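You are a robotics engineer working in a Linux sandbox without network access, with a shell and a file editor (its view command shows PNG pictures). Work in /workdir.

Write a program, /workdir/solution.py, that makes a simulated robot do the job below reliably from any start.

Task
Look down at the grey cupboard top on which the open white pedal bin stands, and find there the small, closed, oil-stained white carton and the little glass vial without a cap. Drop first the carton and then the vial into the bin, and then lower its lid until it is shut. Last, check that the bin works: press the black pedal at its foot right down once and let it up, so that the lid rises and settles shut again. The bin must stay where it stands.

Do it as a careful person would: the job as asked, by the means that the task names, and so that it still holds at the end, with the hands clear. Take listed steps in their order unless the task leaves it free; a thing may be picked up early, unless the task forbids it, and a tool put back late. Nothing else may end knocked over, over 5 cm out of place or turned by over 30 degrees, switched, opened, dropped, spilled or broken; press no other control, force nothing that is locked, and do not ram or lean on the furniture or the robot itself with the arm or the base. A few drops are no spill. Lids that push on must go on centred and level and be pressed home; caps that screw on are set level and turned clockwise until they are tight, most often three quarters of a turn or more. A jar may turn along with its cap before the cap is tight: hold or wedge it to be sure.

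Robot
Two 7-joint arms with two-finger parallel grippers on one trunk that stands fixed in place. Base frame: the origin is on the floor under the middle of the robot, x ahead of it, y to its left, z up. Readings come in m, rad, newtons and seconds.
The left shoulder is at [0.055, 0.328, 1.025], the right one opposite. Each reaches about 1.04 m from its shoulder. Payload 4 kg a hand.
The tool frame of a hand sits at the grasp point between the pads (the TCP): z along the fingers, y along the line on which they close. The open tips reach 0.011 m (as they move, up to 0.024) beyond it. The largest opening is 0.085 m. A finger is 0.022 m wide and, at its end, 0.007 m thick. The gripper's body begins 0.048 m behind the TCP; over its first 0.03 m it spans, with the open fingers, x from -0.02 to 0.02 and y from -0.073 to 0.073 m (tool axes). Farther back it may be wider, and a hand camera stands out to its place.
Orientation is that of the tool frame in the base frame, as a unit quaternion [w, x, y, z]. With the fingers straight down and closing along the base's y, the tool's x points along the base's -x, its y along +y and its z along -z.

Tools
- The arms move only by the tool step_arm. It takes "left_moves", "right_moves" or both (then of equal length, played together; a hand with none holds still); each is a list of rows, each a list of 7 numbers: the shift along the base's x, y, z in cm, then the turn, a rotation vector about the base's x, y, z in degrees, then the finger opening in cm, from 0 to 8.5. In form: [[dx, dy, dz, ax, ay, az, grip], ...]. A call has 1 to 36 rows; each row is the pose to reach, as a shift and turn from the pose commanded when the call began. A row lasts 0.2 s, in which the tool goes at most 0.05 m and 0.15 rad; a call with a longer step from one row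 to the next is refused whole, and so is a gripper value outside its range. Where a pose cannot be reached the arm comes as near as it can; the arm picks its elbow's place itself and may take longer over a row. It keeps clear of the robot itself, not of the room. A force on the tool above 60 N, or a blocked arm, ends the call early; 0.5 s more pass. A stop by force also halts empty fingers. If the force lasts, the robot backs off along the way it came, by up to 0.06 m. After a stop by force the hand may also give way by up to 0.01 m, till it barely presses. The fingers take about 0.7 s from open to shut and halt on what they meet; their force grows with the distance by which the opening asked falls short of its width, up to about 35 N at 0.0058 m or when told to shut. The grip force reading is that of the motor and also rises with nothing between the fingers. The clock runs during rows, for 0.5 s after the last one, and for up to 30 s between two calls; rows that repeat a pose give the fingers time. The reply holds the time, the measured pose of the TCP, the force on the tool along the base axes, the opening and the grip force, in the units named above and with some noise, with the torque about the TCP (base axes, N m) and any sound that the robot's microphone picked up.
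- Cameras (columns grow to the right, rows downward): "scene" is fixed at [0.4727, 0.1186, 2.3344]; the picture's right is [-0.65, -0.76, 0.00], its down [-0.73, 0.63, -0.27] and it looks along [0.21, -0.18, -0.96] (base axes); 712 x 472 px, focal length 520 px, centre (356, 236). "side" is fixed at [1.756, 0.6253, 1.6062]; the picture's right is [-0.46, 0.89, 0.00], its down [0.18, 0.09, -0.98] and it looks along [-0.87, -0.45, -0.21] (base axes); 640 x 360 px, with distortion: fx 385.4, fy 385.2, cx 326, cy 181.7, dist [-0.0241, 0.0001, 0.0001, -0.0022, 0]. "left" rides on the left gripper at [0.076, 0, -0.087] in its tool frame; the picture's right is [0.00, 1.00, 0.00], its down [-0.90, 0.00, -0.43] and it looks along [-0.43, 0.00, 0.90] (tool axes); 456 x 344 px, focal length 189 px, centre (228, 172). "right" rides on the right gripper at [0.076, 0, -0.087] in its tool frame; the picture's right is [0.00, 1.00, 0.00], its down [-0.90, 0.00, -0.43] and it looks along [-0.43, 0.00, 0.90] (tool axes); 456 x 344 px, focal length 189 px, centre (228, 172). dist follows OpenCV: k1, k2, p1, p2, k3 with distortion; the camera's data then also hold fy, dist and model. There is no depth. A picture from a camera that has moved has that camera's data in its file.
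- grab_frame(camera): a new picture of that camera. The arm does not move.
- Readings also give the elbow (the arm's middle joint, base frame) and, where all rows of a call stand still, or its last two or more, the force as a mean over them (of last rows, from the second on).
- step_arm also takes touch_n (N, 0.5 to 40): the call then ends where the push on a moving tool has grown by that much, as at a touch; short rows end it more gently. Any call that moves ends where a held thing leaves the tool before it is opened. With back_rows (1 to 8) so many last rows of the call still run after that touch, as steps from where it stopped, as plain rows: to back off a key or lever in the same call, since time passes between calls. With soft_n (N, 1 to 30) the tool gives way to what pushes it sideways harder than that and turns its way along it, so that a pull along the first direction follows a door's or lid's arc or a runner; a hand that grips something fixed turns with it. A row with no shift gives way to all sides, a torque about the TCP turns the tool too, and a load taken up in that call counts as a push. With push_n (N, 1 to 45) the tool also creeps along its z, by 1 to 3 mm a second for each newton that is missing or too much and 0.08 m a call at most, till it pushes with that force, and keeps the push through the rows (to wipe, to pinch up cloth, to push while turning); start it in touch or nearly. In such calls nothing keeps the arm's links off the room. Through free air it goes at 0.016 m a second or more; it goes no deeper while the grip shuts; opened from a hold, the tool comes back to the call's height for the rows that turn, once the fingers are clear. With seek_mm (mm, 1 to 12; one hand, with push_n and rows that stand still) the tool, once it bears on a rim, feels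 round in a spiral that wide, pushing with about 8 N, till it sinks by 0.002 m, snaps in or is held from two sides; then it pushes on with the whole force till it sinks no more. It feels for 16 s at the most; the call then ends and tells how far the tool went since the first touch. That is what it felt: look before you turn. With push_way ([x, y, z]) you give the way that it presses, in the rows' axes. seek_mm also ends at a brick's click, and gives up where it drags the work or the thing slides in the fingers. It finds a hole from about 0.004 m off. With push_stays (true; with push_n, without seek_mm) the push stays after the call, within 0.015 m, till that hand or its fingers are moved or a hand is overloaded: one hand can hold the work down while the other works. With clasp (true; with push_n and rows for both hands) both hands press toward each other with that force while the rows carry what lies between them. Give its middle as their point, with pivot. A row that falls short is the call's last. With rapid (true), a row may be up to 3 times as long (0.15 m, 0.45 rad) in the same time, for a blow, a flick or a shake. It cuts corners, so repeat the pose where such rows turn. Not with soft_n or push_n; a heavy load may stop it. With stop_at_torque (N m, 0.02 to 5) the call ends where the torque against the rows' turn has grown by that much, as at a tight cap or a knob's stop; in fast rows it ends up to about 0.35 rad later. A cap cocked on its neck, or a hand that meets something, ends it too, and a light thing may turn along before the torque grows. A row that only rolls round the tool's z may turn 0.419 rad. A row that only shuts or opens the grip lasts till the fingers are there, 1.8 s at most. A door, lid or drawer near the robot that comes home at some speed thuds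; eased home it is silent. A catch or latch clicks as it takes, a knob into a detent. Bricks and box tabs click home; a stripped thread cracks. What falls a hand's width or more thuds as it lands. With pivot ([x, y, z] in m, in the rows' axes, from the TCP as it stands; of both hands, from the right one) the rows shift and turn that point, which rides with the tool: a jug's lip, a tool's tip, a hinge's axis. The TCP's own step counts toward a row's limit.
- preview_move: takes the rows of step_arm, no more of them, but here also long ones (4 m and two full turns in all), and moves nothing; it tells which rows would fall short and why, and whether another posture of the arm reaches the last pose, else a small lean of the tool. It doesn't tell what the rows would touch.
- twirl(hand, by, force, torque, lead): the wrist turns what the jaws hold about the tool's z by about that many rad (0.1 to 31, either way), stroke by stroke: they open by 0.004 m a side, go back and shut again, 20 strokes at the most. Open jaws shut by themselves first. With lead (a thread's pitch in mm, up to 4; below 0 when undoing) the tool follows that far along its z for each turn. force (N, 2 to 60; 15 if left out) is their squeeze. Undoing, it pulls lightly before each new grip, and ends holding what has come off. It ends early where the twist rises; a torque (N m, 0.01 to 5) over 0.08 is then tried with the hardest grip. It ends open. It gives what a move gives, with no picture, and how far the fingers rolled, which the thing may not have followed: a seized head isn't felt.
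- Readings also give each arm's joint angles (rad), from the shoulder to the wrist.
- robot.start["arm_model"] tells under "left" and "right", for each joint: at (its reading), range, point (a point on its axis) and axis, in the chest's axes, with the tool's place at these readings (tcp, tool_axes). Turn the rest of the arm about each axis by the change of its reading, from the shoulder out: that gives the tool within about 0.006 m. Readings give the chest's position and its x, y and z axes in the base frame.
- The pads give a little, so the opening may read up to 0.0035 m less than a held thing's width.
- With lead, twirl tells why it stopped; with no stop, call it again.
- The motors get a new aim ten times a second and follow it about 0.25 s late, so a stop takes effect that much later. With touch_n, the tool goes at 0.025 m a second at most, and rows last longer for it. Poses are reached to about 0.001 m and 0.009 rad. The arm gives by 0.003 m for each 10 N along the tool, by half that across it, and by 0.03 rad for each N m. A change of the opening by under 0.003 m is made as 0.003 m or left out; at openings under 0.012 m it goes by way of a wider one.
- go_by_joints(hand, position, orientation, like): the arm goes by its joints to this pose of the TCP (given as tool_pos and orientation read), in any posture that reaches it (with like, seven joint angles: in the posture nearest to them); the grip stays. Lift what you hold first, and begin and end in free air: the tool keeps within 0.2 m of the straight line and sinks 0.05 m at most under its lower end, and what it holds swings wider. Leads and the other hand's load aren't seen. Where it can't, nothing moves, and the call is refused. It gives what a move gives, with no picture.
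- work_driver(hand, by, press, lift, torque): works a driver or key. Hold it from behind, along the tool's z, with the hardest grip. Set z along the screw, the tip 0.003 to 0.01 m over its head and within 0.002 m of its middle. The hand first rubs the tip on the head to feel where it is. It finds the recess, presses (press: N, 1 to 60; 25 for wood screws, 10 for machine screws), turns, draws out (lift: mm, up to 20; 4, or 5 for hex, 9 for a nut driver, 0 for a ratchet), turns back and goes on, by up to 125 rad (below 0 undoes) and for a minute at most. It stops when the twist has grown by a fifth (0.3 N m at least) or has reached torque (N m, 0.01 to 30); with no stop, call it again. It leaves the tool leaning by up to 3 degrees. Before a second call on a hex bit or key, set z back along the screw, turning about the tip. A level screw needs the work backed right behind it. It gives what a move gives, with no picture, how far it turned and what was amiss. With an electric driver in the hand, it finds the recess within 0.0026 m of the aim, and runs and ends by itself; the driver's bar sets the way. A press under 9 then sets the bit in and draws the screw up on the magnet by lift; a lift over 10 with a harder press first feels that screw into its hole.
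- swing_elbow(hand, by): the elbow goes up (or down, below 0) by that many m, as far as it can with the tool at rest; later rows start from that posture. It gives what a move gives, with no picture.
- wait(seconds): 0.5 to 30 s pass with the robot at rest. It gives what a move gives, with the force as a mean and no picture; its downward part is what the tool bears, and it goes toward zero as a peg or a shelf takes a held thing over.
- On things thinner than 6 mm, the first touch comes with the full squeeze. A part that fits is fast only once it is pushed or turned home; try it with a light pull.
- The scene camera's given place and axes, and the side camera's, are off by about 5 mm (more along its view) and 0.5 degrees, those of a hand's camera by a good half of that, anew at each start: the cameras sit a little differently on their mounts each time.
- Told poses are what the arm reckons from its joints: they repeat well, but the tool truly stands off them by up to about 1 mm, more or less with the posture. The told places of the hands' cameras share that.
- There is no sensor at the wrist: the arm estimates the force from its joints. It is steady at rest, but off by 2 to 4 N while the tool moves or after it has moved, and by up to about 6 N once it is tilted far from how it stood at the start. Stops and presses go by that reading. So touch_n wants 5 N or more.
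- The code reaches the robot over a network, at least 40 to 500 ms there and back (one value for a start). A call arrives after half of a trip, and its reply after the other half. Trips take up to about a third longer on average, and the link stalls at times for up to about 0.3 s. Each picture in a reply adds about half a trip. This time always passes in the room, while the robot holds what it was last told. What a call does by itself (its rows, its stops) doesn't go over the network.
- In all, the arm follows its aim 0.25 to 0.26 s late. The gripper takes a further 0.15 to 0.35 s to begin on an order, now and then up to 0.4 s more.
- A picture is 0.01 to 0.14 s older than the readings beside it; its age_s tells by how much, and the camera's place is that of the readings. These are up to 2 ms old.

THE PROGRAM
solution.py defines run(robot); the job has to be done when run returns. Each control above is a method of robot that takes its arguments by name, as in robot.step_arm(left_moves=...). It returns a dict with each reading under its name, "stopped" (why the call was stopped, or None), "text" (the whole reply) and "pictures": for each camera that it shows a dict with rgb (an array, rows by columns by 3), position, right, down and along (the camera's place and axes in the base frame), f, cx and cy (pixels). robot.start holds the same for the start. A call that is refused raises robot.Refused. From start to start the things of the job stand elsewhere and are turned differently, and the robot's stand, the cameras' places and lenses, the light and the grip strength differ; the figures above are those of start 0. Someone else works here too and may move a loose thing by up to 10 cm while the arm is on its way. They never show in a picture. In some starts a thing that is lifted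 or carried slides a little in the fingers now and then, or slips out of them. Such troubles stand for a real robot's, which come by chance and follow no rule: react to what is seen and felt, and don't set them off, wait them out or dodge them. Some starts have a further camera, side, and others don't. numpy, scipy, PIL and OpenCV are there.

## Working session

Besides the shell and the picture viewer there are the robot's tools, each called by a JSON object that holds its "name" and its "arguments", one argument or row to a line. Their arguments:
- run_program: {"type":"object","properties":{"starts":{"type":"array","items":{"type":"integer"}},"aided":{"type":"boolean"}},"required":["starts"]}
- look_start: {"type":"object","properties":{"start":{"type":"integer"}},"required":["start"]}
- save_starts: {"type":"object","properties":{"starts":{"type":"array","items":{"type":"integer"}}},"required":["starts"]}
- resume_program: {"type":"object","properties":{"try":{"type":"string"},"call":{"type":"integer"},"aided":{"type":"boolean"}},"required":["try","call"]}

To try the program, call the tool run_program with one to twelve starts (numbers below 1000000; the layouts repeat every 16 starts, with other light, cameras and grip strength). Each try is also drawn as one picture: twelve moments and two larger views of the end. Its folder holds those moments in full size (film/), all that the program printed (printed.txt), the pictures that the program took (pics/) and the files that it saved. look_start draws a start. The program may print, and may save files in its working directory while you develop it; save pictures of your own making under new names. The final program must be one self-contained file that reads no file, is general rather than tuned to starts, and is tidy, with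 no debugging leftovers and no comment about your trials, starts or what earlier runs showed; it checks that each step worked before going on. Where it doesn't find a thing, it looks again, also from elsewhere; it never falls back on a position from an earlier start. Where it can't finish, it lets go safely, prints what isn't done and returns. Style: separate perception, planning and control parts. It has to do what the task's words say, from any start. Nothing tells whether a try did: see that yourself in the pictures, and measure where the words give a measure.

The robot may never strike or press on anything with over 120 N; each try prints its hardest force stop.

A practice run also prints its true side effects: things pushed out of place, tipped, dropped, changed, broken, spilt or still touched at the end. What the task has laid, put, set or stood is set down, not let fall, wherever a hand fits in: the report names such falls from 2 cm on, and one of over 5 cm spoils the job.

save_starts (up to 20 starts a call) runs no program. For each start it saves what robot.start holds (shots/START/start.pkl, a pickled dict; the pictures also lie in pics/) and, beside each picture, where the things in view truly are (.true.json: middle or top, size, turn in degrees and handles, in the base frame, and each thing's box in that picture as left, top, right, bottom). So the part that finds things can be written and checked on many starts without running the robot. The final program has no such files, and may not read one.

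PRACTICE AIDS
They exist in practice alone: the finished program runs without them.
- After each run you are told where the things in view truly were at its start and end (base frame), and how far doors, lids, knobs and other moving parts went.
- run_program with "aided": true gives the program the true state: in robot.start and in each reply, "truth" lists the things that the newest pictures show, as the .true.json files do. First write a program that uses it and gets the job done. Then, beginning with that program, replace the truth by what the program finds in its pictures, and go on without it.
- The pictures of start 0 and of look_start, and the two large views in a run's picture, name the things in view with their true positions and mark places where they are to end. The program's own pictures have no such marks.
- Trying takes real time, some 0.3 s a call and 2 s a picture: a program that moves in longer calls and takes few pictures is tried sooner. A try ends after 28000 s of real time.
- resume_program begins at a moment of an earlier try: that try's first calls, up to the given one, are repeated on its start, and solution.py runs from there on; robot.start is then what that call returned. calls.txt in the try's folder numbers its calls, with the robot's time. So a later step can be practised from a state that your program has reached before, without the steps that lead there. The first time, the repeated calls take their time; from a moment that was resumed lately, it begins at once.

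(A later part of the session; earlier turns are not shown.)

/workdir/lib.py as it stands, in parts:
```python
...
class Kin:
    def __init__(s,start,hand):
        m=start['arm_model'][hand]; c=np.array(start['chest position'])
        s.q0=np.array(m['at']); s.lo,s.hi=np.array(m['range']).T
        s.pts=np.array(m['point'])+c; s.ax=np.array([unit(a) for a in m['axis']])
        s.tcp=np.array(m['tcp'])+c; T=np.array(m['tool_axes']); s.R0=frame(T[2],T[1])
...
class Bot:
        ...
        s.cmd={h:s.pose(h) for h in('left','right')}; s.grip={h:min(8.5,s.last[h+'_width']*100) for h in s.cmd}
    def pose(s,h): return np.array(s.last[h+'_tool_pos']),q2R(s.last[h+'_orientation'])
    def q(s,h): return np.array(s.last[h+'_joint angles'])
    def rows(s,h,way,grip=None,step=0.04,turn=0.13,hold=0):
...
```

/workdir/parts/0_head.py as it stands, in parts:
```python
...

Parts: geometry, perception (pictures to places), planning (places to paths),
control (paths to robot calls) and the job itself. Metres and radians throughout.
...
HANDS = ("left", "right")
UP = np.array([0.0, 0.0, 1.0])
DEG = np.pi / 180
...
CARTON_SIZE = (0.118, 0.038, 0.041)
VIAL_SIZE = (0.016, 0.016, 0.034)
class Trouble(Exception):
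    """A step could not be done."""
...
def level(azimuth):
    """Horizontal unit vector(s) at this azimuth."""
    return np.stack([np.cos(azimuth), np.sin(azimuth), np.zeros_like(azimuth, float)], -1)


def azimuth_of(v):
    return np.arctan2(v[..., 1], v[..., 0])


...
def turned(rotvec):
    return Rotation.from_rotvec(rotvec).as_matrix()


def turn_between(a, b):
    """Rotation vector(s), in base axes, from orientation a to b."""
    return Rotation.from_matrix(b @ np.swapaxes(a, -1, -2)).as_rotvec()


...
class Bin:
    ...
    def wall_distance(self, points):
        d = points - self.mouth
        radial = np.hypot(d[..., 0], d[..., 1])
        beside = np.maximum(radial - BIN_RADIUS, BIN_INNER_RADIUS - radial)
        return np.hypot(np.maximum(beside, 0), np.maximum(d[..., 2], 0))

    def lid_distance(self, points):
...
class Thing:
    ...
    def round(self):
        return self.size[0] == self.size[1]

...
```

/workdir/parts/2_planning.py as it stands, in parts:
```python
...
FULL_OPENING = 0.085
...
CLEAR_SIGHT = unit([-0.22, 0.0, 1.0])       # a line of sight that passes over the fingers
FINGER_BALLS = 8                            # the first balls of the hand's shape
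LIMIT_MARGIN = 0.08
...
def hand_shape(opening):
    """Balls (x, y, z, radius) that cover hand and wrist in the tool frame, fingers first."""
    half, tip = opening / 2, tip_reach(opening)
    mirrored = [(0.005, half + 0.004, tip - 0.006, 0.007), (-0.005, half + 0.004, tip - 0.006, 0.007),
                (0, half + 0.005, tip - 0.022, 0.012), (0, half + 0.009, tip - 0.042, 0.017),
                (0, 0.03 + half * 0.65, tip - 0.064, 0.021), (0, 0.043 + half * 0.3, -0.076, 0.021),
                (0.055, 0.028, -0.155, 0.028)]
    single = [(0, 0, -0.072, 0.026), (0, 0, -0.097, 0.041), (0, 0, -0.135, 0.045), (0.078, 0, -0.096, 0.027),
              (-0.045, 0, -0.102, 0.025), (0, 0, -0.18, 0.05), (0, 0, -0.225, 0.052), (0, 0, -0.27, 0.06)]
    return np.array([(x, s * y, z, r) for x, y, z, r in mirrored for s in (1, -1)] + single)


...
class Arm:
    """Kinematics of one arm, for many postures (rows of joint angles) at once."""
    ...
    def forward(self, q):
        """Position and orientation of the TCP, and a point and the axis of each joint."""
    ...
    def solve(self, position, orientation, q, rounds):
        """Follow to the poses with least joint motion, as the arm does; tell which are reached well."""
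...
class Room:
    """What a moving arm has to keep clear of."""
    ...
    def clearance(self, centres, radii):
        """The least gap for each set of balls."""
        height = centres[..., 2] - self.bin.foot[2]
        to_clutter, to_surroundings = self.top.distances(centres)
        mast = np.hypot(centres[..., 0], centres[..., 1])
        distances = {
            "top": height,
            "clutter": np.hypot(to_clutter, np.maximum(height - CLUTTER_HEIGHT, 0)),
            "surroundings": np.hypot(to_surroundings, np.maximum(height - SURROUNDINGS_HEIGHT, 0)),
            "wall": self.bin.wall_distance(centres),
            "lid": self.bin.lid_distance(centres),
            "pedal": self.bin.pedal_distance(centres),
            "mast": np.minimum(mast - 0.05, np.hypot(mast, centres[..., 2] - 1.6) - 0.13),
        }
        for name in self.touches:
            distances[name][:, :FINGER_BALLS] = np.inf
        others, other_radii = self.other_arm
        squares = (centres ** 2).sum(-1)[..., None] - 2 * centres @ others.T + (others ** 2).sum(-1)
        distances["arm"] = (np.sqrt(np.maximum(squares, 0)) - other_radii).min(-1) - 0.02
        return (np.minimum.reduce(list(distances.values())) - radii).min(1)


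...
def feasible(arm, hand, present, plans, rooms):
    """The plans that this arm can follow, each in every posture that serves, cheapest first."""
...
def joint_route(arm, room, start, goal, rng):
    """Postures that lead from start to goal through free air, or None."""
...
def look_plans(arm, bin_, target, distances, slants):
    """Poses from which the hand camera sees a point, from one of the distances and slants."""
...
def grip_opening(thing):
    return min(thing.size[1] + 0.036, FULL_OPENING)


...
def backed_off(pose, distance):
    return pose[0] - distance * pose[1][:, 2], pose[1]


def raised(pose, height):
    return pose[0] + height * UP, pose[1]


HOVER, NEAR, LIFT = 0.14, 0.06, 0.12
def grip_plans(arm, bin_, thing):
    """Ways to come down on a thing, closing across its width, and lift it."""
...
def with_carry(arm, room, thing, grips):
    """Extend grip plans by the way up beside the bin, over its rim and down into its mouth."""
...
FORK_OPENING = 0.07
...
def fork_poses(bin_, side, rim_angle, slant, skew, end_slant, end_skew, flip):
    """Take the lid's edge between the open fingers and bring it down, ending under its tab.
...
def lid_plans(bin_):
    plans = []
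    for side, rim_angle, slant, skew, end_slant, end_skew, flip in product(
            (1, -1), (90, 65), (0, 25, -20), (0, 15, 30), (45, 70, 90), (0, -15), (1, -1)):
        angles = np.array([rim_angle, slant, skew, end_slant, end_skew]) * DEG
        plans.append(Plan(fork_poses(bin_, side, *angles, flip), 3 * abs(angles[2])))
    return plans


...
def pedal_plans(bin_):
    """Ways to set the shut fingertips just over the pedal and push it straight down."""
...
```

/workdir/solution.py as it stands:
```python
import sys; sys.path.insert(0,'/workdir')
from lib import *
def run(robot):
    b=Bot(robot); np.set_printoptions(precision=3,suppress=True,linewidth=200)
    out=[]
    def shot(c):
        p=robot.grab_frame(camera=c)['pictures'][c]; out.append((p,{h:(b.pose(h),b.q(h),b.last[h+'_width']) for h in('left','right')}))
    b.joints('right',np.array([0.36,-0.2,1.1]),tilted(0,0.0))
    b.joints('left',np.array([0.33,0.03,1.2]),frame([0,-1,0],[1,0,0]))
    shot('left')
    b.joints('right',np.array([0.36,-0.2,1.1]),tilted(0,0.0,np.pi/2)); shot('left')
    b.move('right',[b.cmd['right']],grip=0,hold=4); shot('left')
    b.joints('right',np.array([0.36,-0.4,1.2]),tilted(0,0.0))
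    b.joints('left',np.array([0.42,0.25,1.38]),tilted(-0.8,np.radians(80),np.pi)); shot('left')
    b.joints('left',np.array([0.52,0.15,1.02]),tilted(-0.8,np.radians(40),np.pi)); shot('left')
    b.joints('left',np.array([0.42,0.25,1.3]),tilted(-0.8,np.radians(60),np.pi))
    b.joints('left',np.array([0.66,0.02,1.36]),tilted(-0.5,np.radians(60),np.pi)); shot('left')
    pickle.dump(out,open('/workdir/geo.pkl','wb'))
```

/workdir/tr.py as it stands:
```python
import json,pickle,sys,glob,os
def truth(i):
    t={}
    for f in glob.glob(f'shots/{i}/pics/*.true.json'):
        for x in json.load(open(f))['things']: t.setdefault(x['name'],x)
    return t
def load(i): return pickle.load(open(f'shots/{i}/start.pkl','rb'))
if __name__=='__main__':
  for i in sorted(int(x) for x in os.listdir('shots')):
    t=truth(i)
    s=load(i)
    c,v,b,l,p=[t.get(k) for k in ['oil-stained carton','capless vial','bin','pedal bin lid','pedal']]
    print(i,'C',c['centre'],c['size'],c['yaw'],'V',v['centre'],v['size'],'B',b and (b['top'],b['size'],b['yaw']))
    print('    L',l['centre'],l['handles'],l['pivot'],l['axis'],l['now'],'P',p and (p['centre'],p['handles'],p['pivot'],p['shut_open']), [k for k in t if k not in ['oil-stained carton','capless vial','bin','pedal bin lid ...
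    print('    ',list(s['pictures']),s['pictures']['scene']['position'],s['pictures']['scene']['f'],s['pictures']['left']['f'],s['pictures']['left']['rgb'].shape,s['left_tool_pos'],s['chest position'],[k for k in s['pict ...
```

View /workdir/v/z.png

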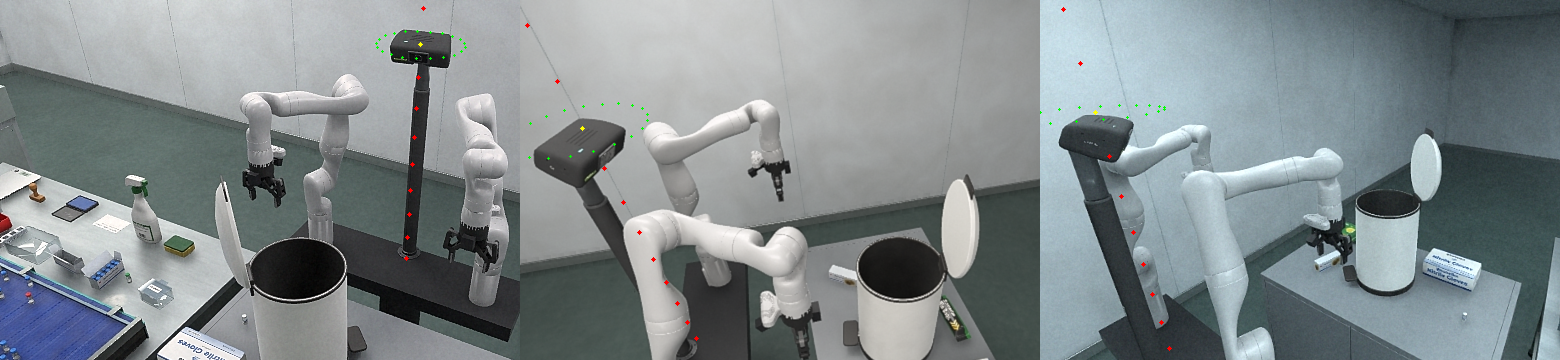

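```bash
cd /workdir; python3 - <<'E'
s=open('parts/2_planning.py').read()
s=s.replace('''        mast = np.hypot(centres[..., 0], centres[..., 1])
''','')
s=s.replace('''np.minimum(mast - 0.05, np.hypot(mast, centres[..., 2] - 1.6) - 0.13),''','''np.linalg.norm(centres[..., :2] - HEAD[:2], axis=-1) - 0.07,
            "head": np.linalg.norm(centres - HEAD, axis=-1) - 0.13,''')
s=s.replace('''FINGER_BALLS = 8 ''','''HEAD = np.array([-0.03, 0.0, 1.56])         # the robot's own, on its mast
FINGER_BALLS = 8 ''')
open('parts/2_planning.py','w').write(s)
E
cat > parts/3_control.py <<'E'

# ---------------------------------------------------------------- control

class Body:
    """The robot's arms and cameras."""

    def __init__(self, robot):
        self.robot, self.state = robot, robot.start
        chest = np.array(robot.start["chest position"])
        self.arms = {hand: Arm(robot.start["arm_model"][hand], chest) for hand in HANDS}
        self.openings = dict.fromkeys(HANDS, FULL_OPENING)
        self.fixed_cameras = [name for name in robot.start["pictures"] if name not in HANDS]

    def pose(self, hand):
        w, x, y, z = self.state[f"{hand}_orientation"]
        return np.array(self.state[f"{hand}_tool_pos"]), Rotation.from_quat([x, y, z, w]).as_matrix()

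    def posture(self, hand):
        return np.array(self.state[f"{hand}_joint angles"])

    def width(self, hand):
        return self.state[f"{hand}_width"]

    def force(self, hand):
        return np.array(self.state[f"{hand}_contact_force"])

    def balls(self, hand):
        centres, radii = self.arms[hand].balls(self.posture(hand)[None], self.openings[hand])
        return centres[0], radii

    def view(self, camera):
        picture = self.robot.grab_frame(camera=camera)["pictures"][camera]
        arms = [self.balls(hand) for hand in HANDS if hand != camera]
        return View(picture, arms, on_hand=camera in HANDS)

    def wait(self, seconds):
        self.state = self.robot.wait(seconds=seconds)

    def play(self, hand, rows, **options):
        """Send rows of (shift, turn); return why the arm was stopped, or None."""
        opening = 100 * self.openings[hand]
        moves = [[*map(float, 100 * shift), *map(float, turn / DEG), opening] for shift, turn in rows]
        self.state = self.robot.step_arm(**{f"{hand}_moves": moves}, **options)
        return self.state["stopped"]

    def move(self, hand, poses, pace=0.03, **options):
        """Pass through poses in straight legs, pace metres a row; return why it stopped, or None."""
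        path = [self.pose(hand)]
        for position, orientation in poses:
            at, rot = path[-1]
            turn = turn_between(rot, orientation)
            steps = int(1 + max(np.linalg.norm(position - at), 0.28 * np.linalg.norm(turn)) / pace)
            path += [(at + share * (position - at), turned(share * turn) @ rot)
                     for share in np.arange(1, steps + 1) / steps]
        path = path[1:] + path[-1:]
        while path:
            at, rot = self.pose(hand)
            rows = [(p - at, turn_between(rot, r)) for p, r in path[:36]]
            too_far = [i for i, (_, turn) in enumerate(rows) if np.linalg.norm(turn) > 150 * DEG]
            count = min(too_far, default=len(rows))
            stopped = self.play(hand, rows[:count], **options)
            if stopped:
                return stopped
            if np.linalg.norm(self.pose(hand)[0] - path[count - 1][0]) > 0.012:
                return "the arm fell short"
            path = path[count:]
        return None

    def set_fingers(self, hand, opening):
        self.openings[hand] = opening
        self.play(hand, [(np.zeros(3), np.zeros(3))] * 3)

    def travel(self, hand, route, goal):
        """Go by the joints through the postures of a route, to end at the goal pose."""
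        positions, orientations = self.arms[hand].forward(np.array(route))[:2]
        poses = list(zip(positions, orientations))[:-1] + [goal]
        for posture, (position, orientation) in zip(route, poses):
            x, y, z, w = Rotation.from_matrix(orientation).as_quat().tolist()
            self.state = self.robot.go_by_joints(hand=hand, position=position.tolist(),
                                                 orientation=[w, x, y, z], like=posture.tolist())
            if self.state["stopped"]:
                return self.state["stopped"]
        return None

E
cat > parts/4_job.py <<'E'

# ---------------------------------------------------------------- the job

class Job:
    def __init__(self, robot):
        self.body = Body(robot)
        self.refused = robot.Refused
        self.rng = np.random.default_rng(0)
        self.bin = None
        self.top = TopMap()
        self.active = None

    def room(self, hand, **changes):
        other = HANDS[1 - HANDS.index(hand)]
        return Room(self.bin, self.top, self.body.balls(other), **changes)

    def options(self, make_plans, make_rooms, hands=HANDS):
        found = []
        for hand in hands:
            arm = self.body.arms[hand]
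            found += feasible(arm, hand, self.body.posture(hand), make_plans(arm), make_rooms(self.room(hand)))
        return sorted(found, key=lambda plan: plan.cost)

    def go_to_first(self, plans):
        for plan in plans[:8]:
            hand = plan.hand
            route = joint_route(self.body.arms[hand], self.room(hand), self.body.posture(hand), plan.first, self.rng)
            if route is None:
                print('no route'); continue
            try:
                stopped = self.body.travel(hand, route, plan.poses[0])
            except self.refused as e:
                print('refused',e); continue
            if stopped:
                raise Trouble(stopped)
            print(hand, 'cost %.2f'%plan.cost, 'route', len(route), 'q', plan.first.round(2), 'off %.2f'%np.abs(self.body.posture(hand)-plan.first).max(), 'z', plan.poses[0][1][:,2].round(2), 'x', plan.poses[0][1][:,0].round(2), self.body.state['clock'])
            return plan
        raise Trouble("no way")

    def park(self, hand):
        self.go_to_first(self.options(park_plans, lambda room: [room], [hand]))

    def look(self, target, distances, slants, hands=HANDS, tag=''):
        plan = self.go_to_first(self.options(lambda arm: look_plans(arm, self.bin, target, distances, np.array(slants) * DEG), lambda room: [room], hands))
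        self.shot(plan.hand, tag)
        return plan.hand

    def shot(self, cam, tag):
        v = self.body.view(cam); LOG.append((tag, cam, v.args, self.body.robot.truth_now()))

    def survey(self):
        for c in self.body.fixed_cameras + list(HANDS): self.shot(c, 'start')
        self.bin = true_bin(self.body.robot)
        for hand in HANDS:
            self.look(self.bin.foot + 0.24 * UP, (0.42, 0.36, 0.5), (50, 60), [hand], 'bin')
            self.park(hand)
        for c in self.body.fixed_cameras: self.shot(c, 'parked')

    def dispose(self, name):
        body = self.body
        for attempt in range(4):
            thing = true_thing(body.robot, name)
            hand = self.look(thing.middle, (0.28, 0.35), (15, 30, 45), tag='inspect ' + name)
            thing = true_thing(body.robot, name)
            opening = grip_opening(thing)
            grips = self.options(lambda arm: grip_plans(arm, self.bin, thing), lambda room: [replace(room, opening=opening, touches=("top",))] * 2)
            plans = []
            for h in HANDS:
                best = [g for g in grips if g.hand == h][:40]
                plans += with_carry(body.arms[h], self.room(h, opening=opening), thing, best)
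            plans.sort(key=lambda p: p.cost)
            if plans and plans[0].hand != hand: self.park(hand)
            plan = self.go_to_first(plans); hand = plan.hand
            self.shot(hand, 'hover ' + name)
            grip = plan.poses[1]
            print(body.move(hand, [backed_off(grip, NEAR)]))
            self.shot(hand, 'near ' + name)
            now = true_thing(body.robot, name)
            if np.linalg.norm(now.foot - thing.foot) > 0.004:
                print('moved', now); body.move(hand, [plan.poses[0]]); continue
            body.set_fingers(hand, opening)
            print(body.move(hand, [grip], touch_n=10))
            body.set_fingers(hand, 0)
            print('width', body.width(hand), body.state[hand + '_grasp_force'])
            stopped = body.move(hand, plan.poses[2:])
            print('carry', stopped, body.width(hand), np.abs(body.posture(hand) - plan.last).max().round(2), (body.pose(hand)[0] - self.bin.mouth).round(3), body.pose(hand)[1][:, 2].round(2))
            if stopped or body.width(hand) < 0.005:
                body.set_fingers(hand, FULL_OPENING); body.wait(2); body.move(hand, [raised(body.pose(hand), 0.08)]); continue
            body.set_fingers(hand, opening)
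            print(body.state.get('heard'))
            body.move(hand, [plan.poses[-2]])
            body.set_fingers(hand, FULL_OPENING)
            self.look(self.bin.foot + 0.03 * UP, (0.5, 0.55), (5, 12, 20), [hand], 'inside ' + name)
            self.park(hand)
            self.shot('scene', 'after ' + name)
            return
        raise Trouble('failed')

    def shut_lid(self):
        body = self.body
        plan = self.go_to_first(self.options(lambda arm: lid_plans(self.bin), lid_rooms)); hand = plan.hand
        self.shot(hand, 'fork')
        body.set_fingers(hand, FORK_OPENING)
        for a, b, pace in ((1, 2, 0.015), (2, 7, 0.012), (7, 12, 0.012), (12, 15, 0.005), (15, 16, 0.003), (16, 17, 0.02)):
            print(body.move(hand, plan.poses[a:b], pace), body.force(hand), body.state.get('heard'), true_part(body.robot, 'pedal bin lid'))
        self.bin = replace(self.bin, lid=0.0)
        body.set_fingers(hand, FULL_OPENING)
        self.shot(hand, 'forked')
        self.park(hand)
        for c in self.body.fixed_cameras: self.shot(c, 'shut')

    def try_pedal(self):
        body = self.body
        plan = self.go_to_first(self.options(lambda arm: pedal_plans(self.bin), lambda room: [replace(room, opening=0, touches=("pedal", "top"))] * 2)); hand = plan.hand
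        self.shot(hand, 'pedal')
        body.set_fingers(hand, 0)
        body.move(hand, plan.poses[1:2])
        z0 = body.pose(hand)[0][2]; f0 = body.force(hand)
        for n in (15, 2, 2, 2):
            print(body.play(hand, [(-0.003 * k * UP, np.zeros(3)) for k in range(1, n + 1)], touch_n=30), round(z0 - body.pose(hand)[0][2], 4), (body.force(hand) - f0).round(1), body.state.get('heard'), true_part(body.robot, 'pedal'))
            if (body.force(hand) - f0)[2] > 16: break
        for c in self.body.fixed_cameras: self.shot(c, 'pressed')
        print(body.move(hand, plan.poses[1:2], 0.0015), body.state.get('heard'))
        print(body.move(hand, plan.poses[:1]), body.state.get('heard'))
        body.set_fingers(hand, FULL_OPENING)
        self.park(hand)


def run(robot):
    np.set_printoptions(precision=3, suppress=True, linewidth=200)
    job = Job(Spy(robot))
    try:
        job.survey()
        job.dispose('oil-stained carton')
        job.dispose('capless vial')
        job.shut_lid()
        job.try_pedal()
    finally:
        save_log()
E
cat > shim.py <<'E'
import pickle
LOG=[]
def save_log():
    pickle.dump(LOG,open('log.pkl','wb')); LOG.clear()
class Spy:
    def __init__(s,r):
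        s.r=r; s.start=r.start; s.Refused=r.Refused; s.truth={}; s.note(r.start)
    def note(s,x):
        for t in x.get('truth',[]): s.truth[t['name']]=t
        return x
    def truth_now(s): return dict(s.truth)
    def __getattr__(s,n): return lambda **k: s.note(getattr(s.r,n)(**k))
def true_part(r,n): return r.truth[n]['now']
def true_bin(r):
    l=r.truth['pedal bin lid']; a=np.array(l['axis']); h=azimuth_of(a)+np.pi/2
    return Bin(np.array(l['pivot'])+0.1245*level(h)-0.349*UP,h)
def true_thing(r,n):
    t=r.truth[n]; c=np.array(t['centre']); print(t)
    return Thing(n,np.array([c[0],c[1],0.86]),(t['yaw']+90)*DEG,CARTON_SIZE if 'carton' in n else VIAL_SIZE)
class View:
    def __init__(s,picture,arms,on_hand): s.args=(picture,arms,on_hand)
class TopMap:
    def distances(s,c):
        z=np.full(c.shape[:-1],1.0); return z,z
E
cat parts/0_head.py shim.py parts/2_planning.py parts/3_control.py parts/4_job.py > solution.py
cat > mock0.py <<'E'
import sys,time,numpy as np
from tr import *
import solution as S
from scipy.spatial.transform import Rotation as Rot
class Mock:
    class Refused(Exception): pass
    def __init__(s,i):
        s.start=load(i); s.start['truth']=list(truth(i).values()); s.st=dict(s.start)
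        s.arms={h:S.Arm(s.start['arm_model'][h],np.array(s.start['chest position'])) for h in S.HANDS}
    def put(s,h,q):
        p,R=s.arms[h].forward(q[None])[:2]; x,y,z,w=Rot.from_matrix(R[0]).as_quat()
        s.st=dict(s.st); s.st.update({h+'_tool_pos':p[0],h+'_orientation':[w,x,y,z],h+'_joint angles':q}); return s.st
    def go_by_joints(s,hand,position,orientation,like): return s.put(hand,np.array(like))
    def wait(s,seconds): return s.st
    def grab_frame(s,camera): return {'pictures':{camera:None}}
    def step_arm(s,**k):
        h='left' if 'left_moves' in k else 'right'; q=np.array(s.st[h+'_joint angles'])[None]; p,R=s.arms[h].forward(q)[:2]
        for r in k[h+'_moves']:
            q,_=s.arms[h].solve(p+np.array(r[:3])/100,S.turned(np.radians(r[3:6]))@R,q,3)
        s.put(h,q[0]); s.st[h+'_width']=max(0.016,r[6]/100); return s.st
import os; os.chdir('/workdir')
for i in map(int,sys.argv[1:]):
    t=time.time(); print('=====',i)
    try: S.run(Mock(i))
    except S.Trouble as e: print('TROUBLE',e)
    print('time',time.time()-t)
E
python3 mock0.py 0 11 2>&1 | cut -c1-200 | grep -v '^None' | grep -v "^{'name"
```

```text
===== 0
left cost 0.12 route 2 q [-1.81 -0.3  -1.69  0.93 -0.61  1.53 -2.79] off 0.00 z [ 0.54 -0.29 -0.79] x [-0.7   0.38 -0.61] 0.0
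left cost 0.17 route 2 q [-1.6  -0.14 -0.73  1.12 -0.2   1.69 -2.96] off 0.00 z [ 0.35  0.24 -0.91] x [-0.74 -0.52 -0.42] 0.0
right cost 0.11 route 2 q [-1.73 -0.36 -1.4   0.99 -0.75  1.59 -2.7 ] off 0.00 z [ 0.55  0.27 -0.79] x [-0.71 -0.35 -0.61] 0.0
right cost 0.14 route 2 q [-1.6  -0.14 -0.73  1.12 -0.2   1.69 -2.96] off 0.00 z [ 0.35 -0.24 -0.91] x [-0.74  0.52 -0.42] 0.0
left cost 0.39 route 2 q [ 0.38  0.66  0.73  0.96 -0.44  1.6  -2.88] off 0.00 z [ 0.05 -0.   -1.  ] x [-1.    0.06 -0.05] 0.0
left cost 1.82 route 1 q [ 0.17  0.63  0.23  1.03 -0.14  1.5  -0.84] off 0.00 z [ 0.  0. -1.] x [0.64 0.77 0.  ] 0.0
width 0.016 0.1
carry None 0.016 0.0 [-0.016  0.012  0.01 ] [ 0.76  0.08 -0.64]
left cost 0.65 route 1 q [ 0.46  0.44 -0.11  0.66  0.07  1.62 -0.03] off 0.00 z [ 0.36 -0.2  -0.91] x [ 0.8  -0.44  0.41] 0.0
left cost 0.16 route 2 q [ 0.03 -0.14  0.49  1.15  0.13  1.68 -0.1 ] off 0.00 z [ 0.35  0.24 -0.91] x [0.74 0.52 0.42] 0.0
right cost 0.37 route 2 q [ 0.17  0.75  0.71  0.8  -0.47  1.67 -2.91] off 0.00 z [ 0.05 -0.   -1.  ] x [-0.99  0.09 -0.05] 0.0
right cost 2.24 route 1 q [ 0.09  0.74  0.46  0.87 -0.3   1.59 -1.8 ] off 0.00 z [ 0.  0. -1.] x [-0.46 -0.89  0.  ] 0.0
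width 0.016 0.0
carry None 0.016 0.01 [-0.016  0.003  0.01 ] [ 0.76 -0.12 -0.64]
right cost 0.66 route 1 q [ 0.45  0.38 -0.02  0.75  0.01  1.59 -0.01] off 0.00 z [ 0.37  0.18 -0.91] x [0.82 0.4  0.41] 0.0
right cost 0.14 route 2 q [ 0.11 -0.15  0.54  1.15  0.15  1.68 -0.12] off 0.00 z [ 0.35 -0.24 -0.91] x [ 0.74 -0.52  0.42] 0.0
right cost 3.69 route 2 q [-0.72  0.34 -0.61  1.   -0.75  1.22  0.97] off 0.00 z [ 0.62  0.66 -0.42] x [0.34 0.25 0.9 ] 0.0
right cost 0.26 route 3 q [ 1.   -0.36  0.87  1.16  0.58  1.81 -0.47] off 0.00 z [ 0.35 -0.24 -0.91] x [ 0.74 -0.52  0.42] 0.0
left cost 2.74 route 2 q [ 0.49  0.17  0.37  1.89 -0.68  0.69 -2.05] off 0.00 z [ 0.41 -0.41 -0.82] x [-0.58  0.58 -0.57] 0.0
left cost 0.37 route 2 q [ 0.39 -0.19  0.71  1.15  0.24  1.7  -0.19] off 0.00 z [ 0.35  0.24 -0.91] x [0.74 0.52 0.42] 0.0
time 26.629718542099
===== 11
left cost 0.41 route 2 q [ 1.55  0.28  0.98  1.48 -0.75  0.49  0.59] off 0.00 z [ 0.59 -0.66 -0.46] x [ 0.31 -0.34  0.89] 0.0
left cost 0.32 route 3 q [ 0.52 -0.19  0.8   1.14  0.26  1.7  -0.22] off 0.00 z [ 0.35  0.24 -0.91] x [0.74 0.52 0.42] 0.0
right cost 0.11 route 1 q [ 1.98 -0.55  0.85  1.17  1.07  1.81  2.47] off 0.00 z [ 0.61 -0.05 -0.79] x [-0.79  0.06 -0.61] 0.0
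right cost 0.29 route 1 q [ 0.35 -0.16  0.71  1.14  0.2   1.69  2.97] off 0.00 z [ 0.35 -0.24 -0.91] x [-0.74  0.52 -0.42] 0.0
right cost 0.66 route 3 q [ 0.51  0.79  0.69  0.91 -0.6   1.11  0.29] off 0.00 z [ 0.45  0.11 -0.89] x [0.86 0.21 0.46] 0.0
right cost 6.07 route 1 q [ 0.87  0.91  1.01  1.07 -0.52  0.84 -1.34] off 0.00 z [ 0.62 -0.14 -0.77] x [ 0.22 -0.91  0.34] 0.0
width 0.016 0.2
carry None 0.016 0.0 [-0.01   0.011  0.01 ] [ 0.57 -0.05 -0.82]
right cost 0.07 route 1 q [ 0.13  0.54  0.78  0.42 -0.55  1.95  0.14] off 0.00 z [ 0.3  -0.02 -0.95] x [ 0.95 -0.08  0.3 ] 0.0
right cost 0.20 route 1 q [ 0.26 -0.14  0.65  1.14  0.17  1.68 -0.15] off 0.00 z [ 0.35 -0.24 -0.91] x [ 0.74 -0.52  0.42] 0.0
right cost 0.22 route 2 q [ 0.37 -0.19  0.57  2.16  0.24  0.68 -0.26] off 0.00 z [ 0.44 -0.14 -0.89] x [ 0.84 -0.28  0.46] 0.0
right cost 0.89 route 1 q [ 0.42  0.25  0.81  1.73 -0.12  1.04 -0.31] off 0.00 z [ 0.16 -0.14 -0.98] x [ 0.74 -0.64  0.21] 0.0
width 0.016 0.2
carry None 0.016 0.01 [-0.01   0.011  0.01 ] [ 0.57 -0.05 -0.82]
right cost 0.07 route 1 q [ 0.13  0.54  0.76  0.42 -0.53  1.95  0.14] off 0.00 z [ 0.3  -0.02 -0.95] x [ 0.95 -0.08  0.3 ] 0.0
right cost 0.19 route 1 q [ 0.26 -0.14  0.65  1.14  0.17  1.68 -0.15] off 0.00 z [ 0.35 -0.24 -0.91] x [ 0.74 -0.52  0.42] 0.0
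TROUBLE no way
time 17.372250080108643
```

```bash
cd /workdir; cat > lidchk.py <<'E'
import numpy as np, solution as S
from itertools import product
from dataclasses import replace
np.set_printoptions(precision=0,suppress=True,linewidth=220)
b=S.Bin(np.array([0.7,0,0.86]),135*S.DEG); H=S.hand_shape(S.FORK_OPENING)
angles=[S.FORK_ANGLES[0],*S.FORK_ANGLES,0,0]
for rim,slant,skew,es,ek in [(90,0,0,45,0),(90,0,0,70,0),(90,0,0,90,0),(90,25,0,70,0),(90,-20,0,70,0),(90,0,15,70,0),(90,0,30,70,0),(65,25,0,70,0),(65,0,0,70,0),(65,25,30,70,-15),(90,0,0,30,0)]:
    best=None
    for flip in (1,-1):
        P=S.fork_poses(b,1,*(np.array([rim,slant,skew,es,ek])*S.DEG),flip); g=[];w=[]
        for (p,R),a in zip(P,angles):
            c=p+H[:,:3]@R.T; bb=replace(b,lid=a); d=(np.minimum(bb.lid_distance(c),bb.wall_distance(c))-H[:,3])[8:]; g.append(d.min()*1000); w.append(d.argmin()+8)
        if best is None or min(g)>min(best[0]): best=(g,w)
    print(rim,slant,skew,es,ek,np.array(best[0]),best[1][int(np.argmin(best[0]))])
E
python3 lidchk.py
```

```text
90 0 0 45 0 [129.  40.  40.  40.  39.  39.  38.  31.  24.  13.   5.  18.  18.  18.  18.  29. 104.] 9
90 0 0 70 0 [129.  40.  40.  40.  40.  39.  39.  34.  28.   2.  14.  27.  27.  27.  27.  36. 114.] 9
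90 0 0 90 0 [129.  40.  40.  40.  40.  40.  40.  34.  17.   3.  16.  27.  27.  27.  27.  36. 119.] 9
90 25 0 70 0 [123.  37.  37.  37.  38.  39.  40.  34.  23.   2.  14.  27.  27.  27.  27.  36. 114.] 9
90 -20 0 70 0 [125.  38.  38.  38.  38.  38.  38.  33.  28.   3.  14.  27.  27.  27.  27.  36. 114.] 9
90 0 15 70 0 [122.  31.  31.  31.  32.  34.  35.  33.  29.   3.  14.  27.  27.  27.  27.  36. 114.] 9
90 0 30 70 0 [113.  24.  24.  24.  27.  28.  30.  34.  29.   5.  14.  27.  27.  27.  27.  36. 114.] 9
65 25 0 70 0 [129.  40.  40.  40.  40.  39.  39.  34.  15.   1.  14.  27.  27.  27.  27.  36. 114.] 9
65 0 0 70 0 [123.  37.  37.  37.  37.  37.  37.  32.  19.   1.  14.  27.  27.  27.  27.  36. 114.] 9
65 25 30 70 -15 [113.  24.  24.  24.  27.  30.  34.  33.  13.  -5.  12.  26.  26.  26.  26.  30. 109.] 9
90 0 0 30 0 [129.  40.  40.  40.  39.  38.  36.  29.  20.  12.   3.  12.  12.  12.  12.  24. 100.] 9
```

```bash
cd /workdir; python3 - <<'E'
s=open('parts/2_planning.py').read()
s=s.replace('''                (0.055, 0.028, -0.155, 0.028)]''','''                (0.01, 0.008 + half * 0.55, -0.046, 0.011), (-0.01, 0.008 + half * 0.55, -0.046, 0.011),
                (0.055, 0.028, -0.155, 0.028)]''')
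s=s.replace("(45, 70, 90), (0, -15), (1, -1)):","(35, 55, 80), (12, 22), (1, -1)):")
s=s.replace('''        """The least gap for each set of balls."""''','''        """The least gap for each set of balls; the small ones, which move exactly, count it twice."""''')
s=s.replace('''        return (np.minimum.reduce(list(distances.values())) - radii).min(1)''','''        gaps = np.minimum.reduce(list(distances.values())) - radii
        return (gaps * np.where(radii < 0.04, 2, 1)).min(1)''')
open('parts/2_planning.py','w').write(s)
E
cat parts/0_head.py shim.py parts/2_planning.py parts/3_control.py parts/4_job.py > solution.py
sed -i 's/^for rim,slant,skew,es,ek in .*/for rim,slant,skew,es,ek in [(90,0,0,35,12),(90,0,0,55,12),(90,0,0,80,12),(90,0,0,35,22),(90,0,0,55,22),(90,0,0,80,22),(90,25,30,55,22),(65,25,0,55,22),(65,-20,15,55,22)]:/' lidchk.py; python3 lidchk.py
python3 mock0.py 11 1 5 13 2>&1 | cut -c1-200 | grep -v '^None' | grep -v "^{'name" | grep -v "cost 0.[0-3]"
```

```text
90 0 0 35 12 [129.  34.  34.  33.  31.  28.  26.  21.  16.  12.   6.  13.  13.  13.  13.  22. 108.] 15
90 0 0 55 12 [129.  34.  34.  33.  32.  30.  28.  25.  23.   5.   6.  22.  22.  22.  22.  29. 113.] 13
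90 0 0 80 12 [129.  34.  34.  33.  32.  31.  30.  28.  15.   3.  18.  30.  30.  30.  30.  37. 123.] 15
90 0 0 35 22 [129.  34.  34.  33.  30.  27.  25.  21.  18.  15.  10.  16.  16.  16.  16.  29.  98.] 15
90 0 0 55 22 [129.  34.  34.  33.  31.  29.  27.  24.  23.   8.  11.  23.  23.  23.  23.  34. 114.] 13
90 0 0 80 22 [129.  34.  34.  33.  31.  30.  29.  27.  18.   7.  20.  32.  32.  32.  32.  38. 121.] 15
90 25 30 55 22 [112.  16.  16.  16.  18.  19.  21.  28.  26.   9.  11.  23.  23.  23.  23.  34. 114.] 13
65 25 0 55 22 [129.  34.  34.  33.  31.  29.  27.  24.  18.   5.  11.  23.  23.  23.  23.  34. 114.] 13
65 -20 15 55 22 [107.  15.  15.  15.  16.  16.  16.  22.  20.   7.  11.  23.  23.  23.  23.  34. 114.] 13
===== 11
left cost 0.41 route 2 q [ 1.55  0.28  0.98  1.48 -0.75  0.49  0.59] off 0.00 z [ 0.59 -0.66 -0.46] x [ 0.31 -0.34  0.89] 0.0
right cost 0.51 route 3 q [ 0.51  0.79  0.69  0.91 -0.6   1.11  0.29] off 0.00 z [ 0.45  0.11 -0.89] x [0.86 0.21 0.46] 0.0
right cost 5.62 route 1 q [ 0.59  0.78  0.64  1.05 -0.47  0.84  1.96] off 0.00 z [ 0.56  0.05 -0.83] x [-0.35  0.92 -0.18] 0.0
width 0.016 0.2
carry None 0.016 0.0 [-0.01   0.011  0.01 ] [ 0.76 -0.06 -0.64]
right cost 0.77 route 1 q [ 0.09  0.19  0.48  1.75 -0.12  1.01  0.11] off 0.00 z [ 0.2  -0.06 -0.98] x [ 0.93 -0.3   0.21] 0.0
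width 0.016 0.2
carry None 0.016 0.0 [-0.01   0.011  0.01 ] [ 0.76 -0.06 -0.64]
right cost 1.95 route 1 q [ 0.6  -0.39  0.93  1.49 -0.2   0.85  0.48] off 0.00 z [ 0.91  0.03 -0.42] x [ 0.42 -0.06  0.9 ] 0.0
right cost 2.05 route 2 q [0.52 0.85 0.26 0.64 0.24 1.63 1.67] off 0.00 z [ 0.18 -0.38 -0.91] x [-0.38  0.82 -0.42] 0.0
time 31.76437473297119
===== 1
left cost 0.50 route 3 q [ 0.08  0.27 -1.    1.51  0.74  0.46 -0.58] off 0.00 z [ 0.6  -0.66 -0.46] x [ 0.31 -0.34  0.89] 0.0
TROUBLE no way
time 7.02895450592041
===== 5
TROUBLE no way
time 8.885753393173218
===== 13
right cost 0.49 route 3 q [-0.14  0.15 -1.03  1.61  0.5   0.39 -0.41] off 0.00 z [ 0.65  0.6  -0.46] x [0.34 0.32 0.89] 0.0
left cost 0.43 route 2 q [-1.16  0.6  -1.04  1.48  0.77  0.94 -0.56] off 0.00 z [ 0.4   0.24 -0.89] x [0.76 0.45 0.46] 0.0
left cost 1.05 route 1 q [-1.21  0.95 -1.27  1.06  0.75  1.25  0.36] off 0.00 z [ 0.4  -0.05 -0.91] x [ 0.91 -0.11  0.41] 0.0
width 0.016 0.1
carry None 0.016 0.0 [-0.017  0.008  0.01 ] [ 0.76 -0.06 -0.64]
left cost 1.16 route 1 q [ 0.3   0.63 -0.47  1.23  0.38  0.94 -0.25] off 0.00 z [ 0.35 -0.21 -0.91] x [ 0.78 -0.48  0.41] 0.0
width 0.016 0.1
carry None 0.016 0.0 [-0.017  0.008  0.01 ] [ 0.76 -0.06 -0.64]
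left cost 2.95 route 3 q [1.17 0.97 0.68 0.97 1.39 1.46 1.38] off 0.00 z [0.68 0.65 0.34] x [ 0.2   0.29 -0.94] 0.0
left cost 1.96 route 2 q [ 1.64 -0.81  1.33  1.94  0.9   0.88  2.95] off 0.00 z [ 0.54 -0.2  -0.82] x [-0.77  0.28 -0.57] 0.0
time 29.82089591026306
```

```bash
cd /workdir; python3 - <<'E'
s=open('parts/4_job.py').read()
s=s.replace('''        for hand in HANDS:
            self.look(self.bin.foot''','''        for hand in HANDS: self.park(hand)
        for hand in HANDS:
            self.look(self.bin.foot''')
s=s.replace('''        raise Trouble("no way")''','''        raise Trouble("no way %d"%len(plans))''')
open('parts/4_job.py','w').write(s)
E
cat parts/0_head.py shim.py parts/2_planning.py parts/3_control.py parts/4_job.py > solution.py
python3 mock0.py 1 5  2>&1 | cut -c1-200 | grep -v '^None' | grep -v "^{'name"
```

```text
===== 1
left cost 0.13 route 1 q [-1.71 -0.15 -0.79  1.12 -0.23  1.7  -2.93] off 0.00 z [ 0.35  0.24 -0.91] x [-0.74 -0.52 -0.42] 0.0
right cost 0.11 route 1 q [-1.88 -0.18 -0.87  1.12 -0.29  1.72 -2.88] off 0.00 z [ 0.35 -0.24 -0.91] x [-0.74  0.52 -0.42] 0.0
left cost 0.51 route 4 q [ 0.08  0.27 -1.    1.51  0.74  0.46 -0.58] off 0.00 z [ 0.6  -0.66 -0.46] x [ 0.31 -0.34  0.89] 0.0
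left cost 0.31 route 4 q [-0.51 -0.11  0.09  1.14  0.01  1.68 -0.  ] off 0.00 z [ 0.35  0.24 -0.91] x [0.74 0.52 0.42] 0.0
right cost 0.08 route 1 q [-1.72 -0.35 -0.89  1.18 -0.69  1.6  -2.64] off 0.00 z [ 0.61 -0.03 -0.79] x [-0.79  0.04 -0.61] 0.0
right cost 0.08 route 1 q [-1.93 -0.19 -0.89  1.12 -0.32  1.72 -2.85] off 0.00 z [ 0.35 -0.24 -0.91] x [-0.74  0.52 -0.42] 0.0
right cost 0.23 route 3 q [-2.45 -0.84 -2.03  0.77 -0.78  1.78 -2.76] off 0.00 z [ 0.04  0.02 -1.  ] x [-0.93 -0.36 -0.05] 0.0
right cost 0.85 route 1 q [-2.53 -0.77 -2.43  0.86 -0.47  1.64 -0.37] off 0.00 z [ 0.  0. -1.] x [ 0.96 -0.28  0.  ] 0.0
width 0.016 0.1
carry None 0.016 0.0 [-0.017  0.008  0.01 ] [ 0.57 -0.03 -0.82]
right cost 0.07 route 1 q [-2.97 -0.47 -2.38  0.56 -0.47  1.89  0.21] off 0.00 z [ 0.3  -0.02 -0.95] x [ 0.95 -0.05  0.3 ] 0.0
right cost 0.18 route 1 q [-2.6   0.16 -2.22  1.12  0.22  1.69 -0.14] off 0.00 z [ 0.35 -0.24 -0.91] x [ 0.74 -0.52  0.42] 0.0
right cost 0.32 route 2 q [-1.27  0.55 -1.07  1.56  0.76  0.9  -0.58] off 0.00 z [ 0.38 -0.26 -0.89] x [ 0.73 -0.5   0.46] 0.0
right cost 0.86 route 1 q [-0.95  0.85 -0.97  0.92  0.75  1.44 -0.36] off 0.00 z [ 0.17 -0.12 -0.98] x [ 0.81 -0.55  0.21] 0.0
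width 0.016 0.1
carry None 0.016 0.0 [-0.017  0.008  0.01 ] [ 0.77 -0.04 -0.64]
right cost 0.19 route 1 q [-0.38  0.55 -1.1   0.55  0.72  1.92 -0.25] off 0.00 z [ 0.3  -0.02 -0.95] x [ 0.95 -0.05  0.3 ] 0.0
right cost 0.24 route 1 q [-0.77 -0.11 -0.12  1.13 -0.03  1.68  0.03] off 0.00 z [ 0.35 -0.24 -0.91] x [ 0.74 -0.52  0.42] 0.0
right cost 3.14 route 2 q [-0.82  0.81  0.44  0.74 -1.9   1.9   1.43] off 0.00 z [ 0.71  0.71 -0.  ] x [ 0.05 -0.05  1.  ] 0.0
right cost 0.34 route 2 q [ 0.48 -0.21  0.75  1.16  0.27  1.71 -0.22] off 0.00 z [ 0.35 -0.24 -0.91] x [ 0.74 -0.52  0.42] 0.0
right cost 1.68 route 3 q [0.84 0.32 0.24 1.68 0.59 1.11 1.48] off 0.00 z [ 0.41 -0.41 -0.82] x [-0.58  0.58 -0.57] 0.0
right cost 0.27 route 2 q [ 0.71 -0.26  0.84  1.16  0.39  1.74  2.83] off 0.00 z [ 0.35 -0.24 -0.91] x [-0.74  0.52 -0.42] 0.0
time 35.904136180877686
===== 5
left cost 0.13 route 1 q [-1.7  -0.15 -0.79  1.12 -0.23  1.7  -2.93] off 0.00 z [ 0.35  0.24 -0.91] x [-0.74 -0.52 -0.42] 0.0
right cost 0.11 route 1 q [-1.87 -0.18 -0.87  1.12 -0.29  1.72 -2.88] off 0.00 z [ 0.35 -0.24 -0.91] x [-0.74  0.52 -0.42] 0.0
left cost 0.23 route 2 q [-2.05 -0.61 -1.47  0.52 -1.3   1.79 -2.83] off 0.00 z [ 0.45 -0.41 -0.79] x [-0.59  0.53 -0.61] 0.0
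left cost 0.23 route 2 q [-1.72 -0.15 -0.8   1.12 -0.23  1.7  -2.93] off 0.00 z [ 0.35  0.24 -0.91] x [-0.74 -0.52 -0.42] 0.0
right cost 0.11 route 1 q [-1.63 -0.42 -0.84  1.18 -0.83  1.69 -2.55] off 0.00 z [ 0.6   0.1  -0.79] x [-0.78 -0.14 -0.61] 0.0
right cost 0.11 route 1 q [-1.91 -0.19 -0.89  1.12 -0.31  1.72 -2.86] off 0.00 z [ 0.35 -0.24 -0.91] x [-0.74  0.52 -0.42] 0.0
left cost 0.24 route 2 q [-2.29 -0.75 -2.08  0.94 -0.67  1.7  -2.73] off 0.00 z [ 0.04 -0.02 -1.  ] x [-0.89  0.45 -0.05] 0.0
TROUBLE no way 0
time 8.732523679733276
```

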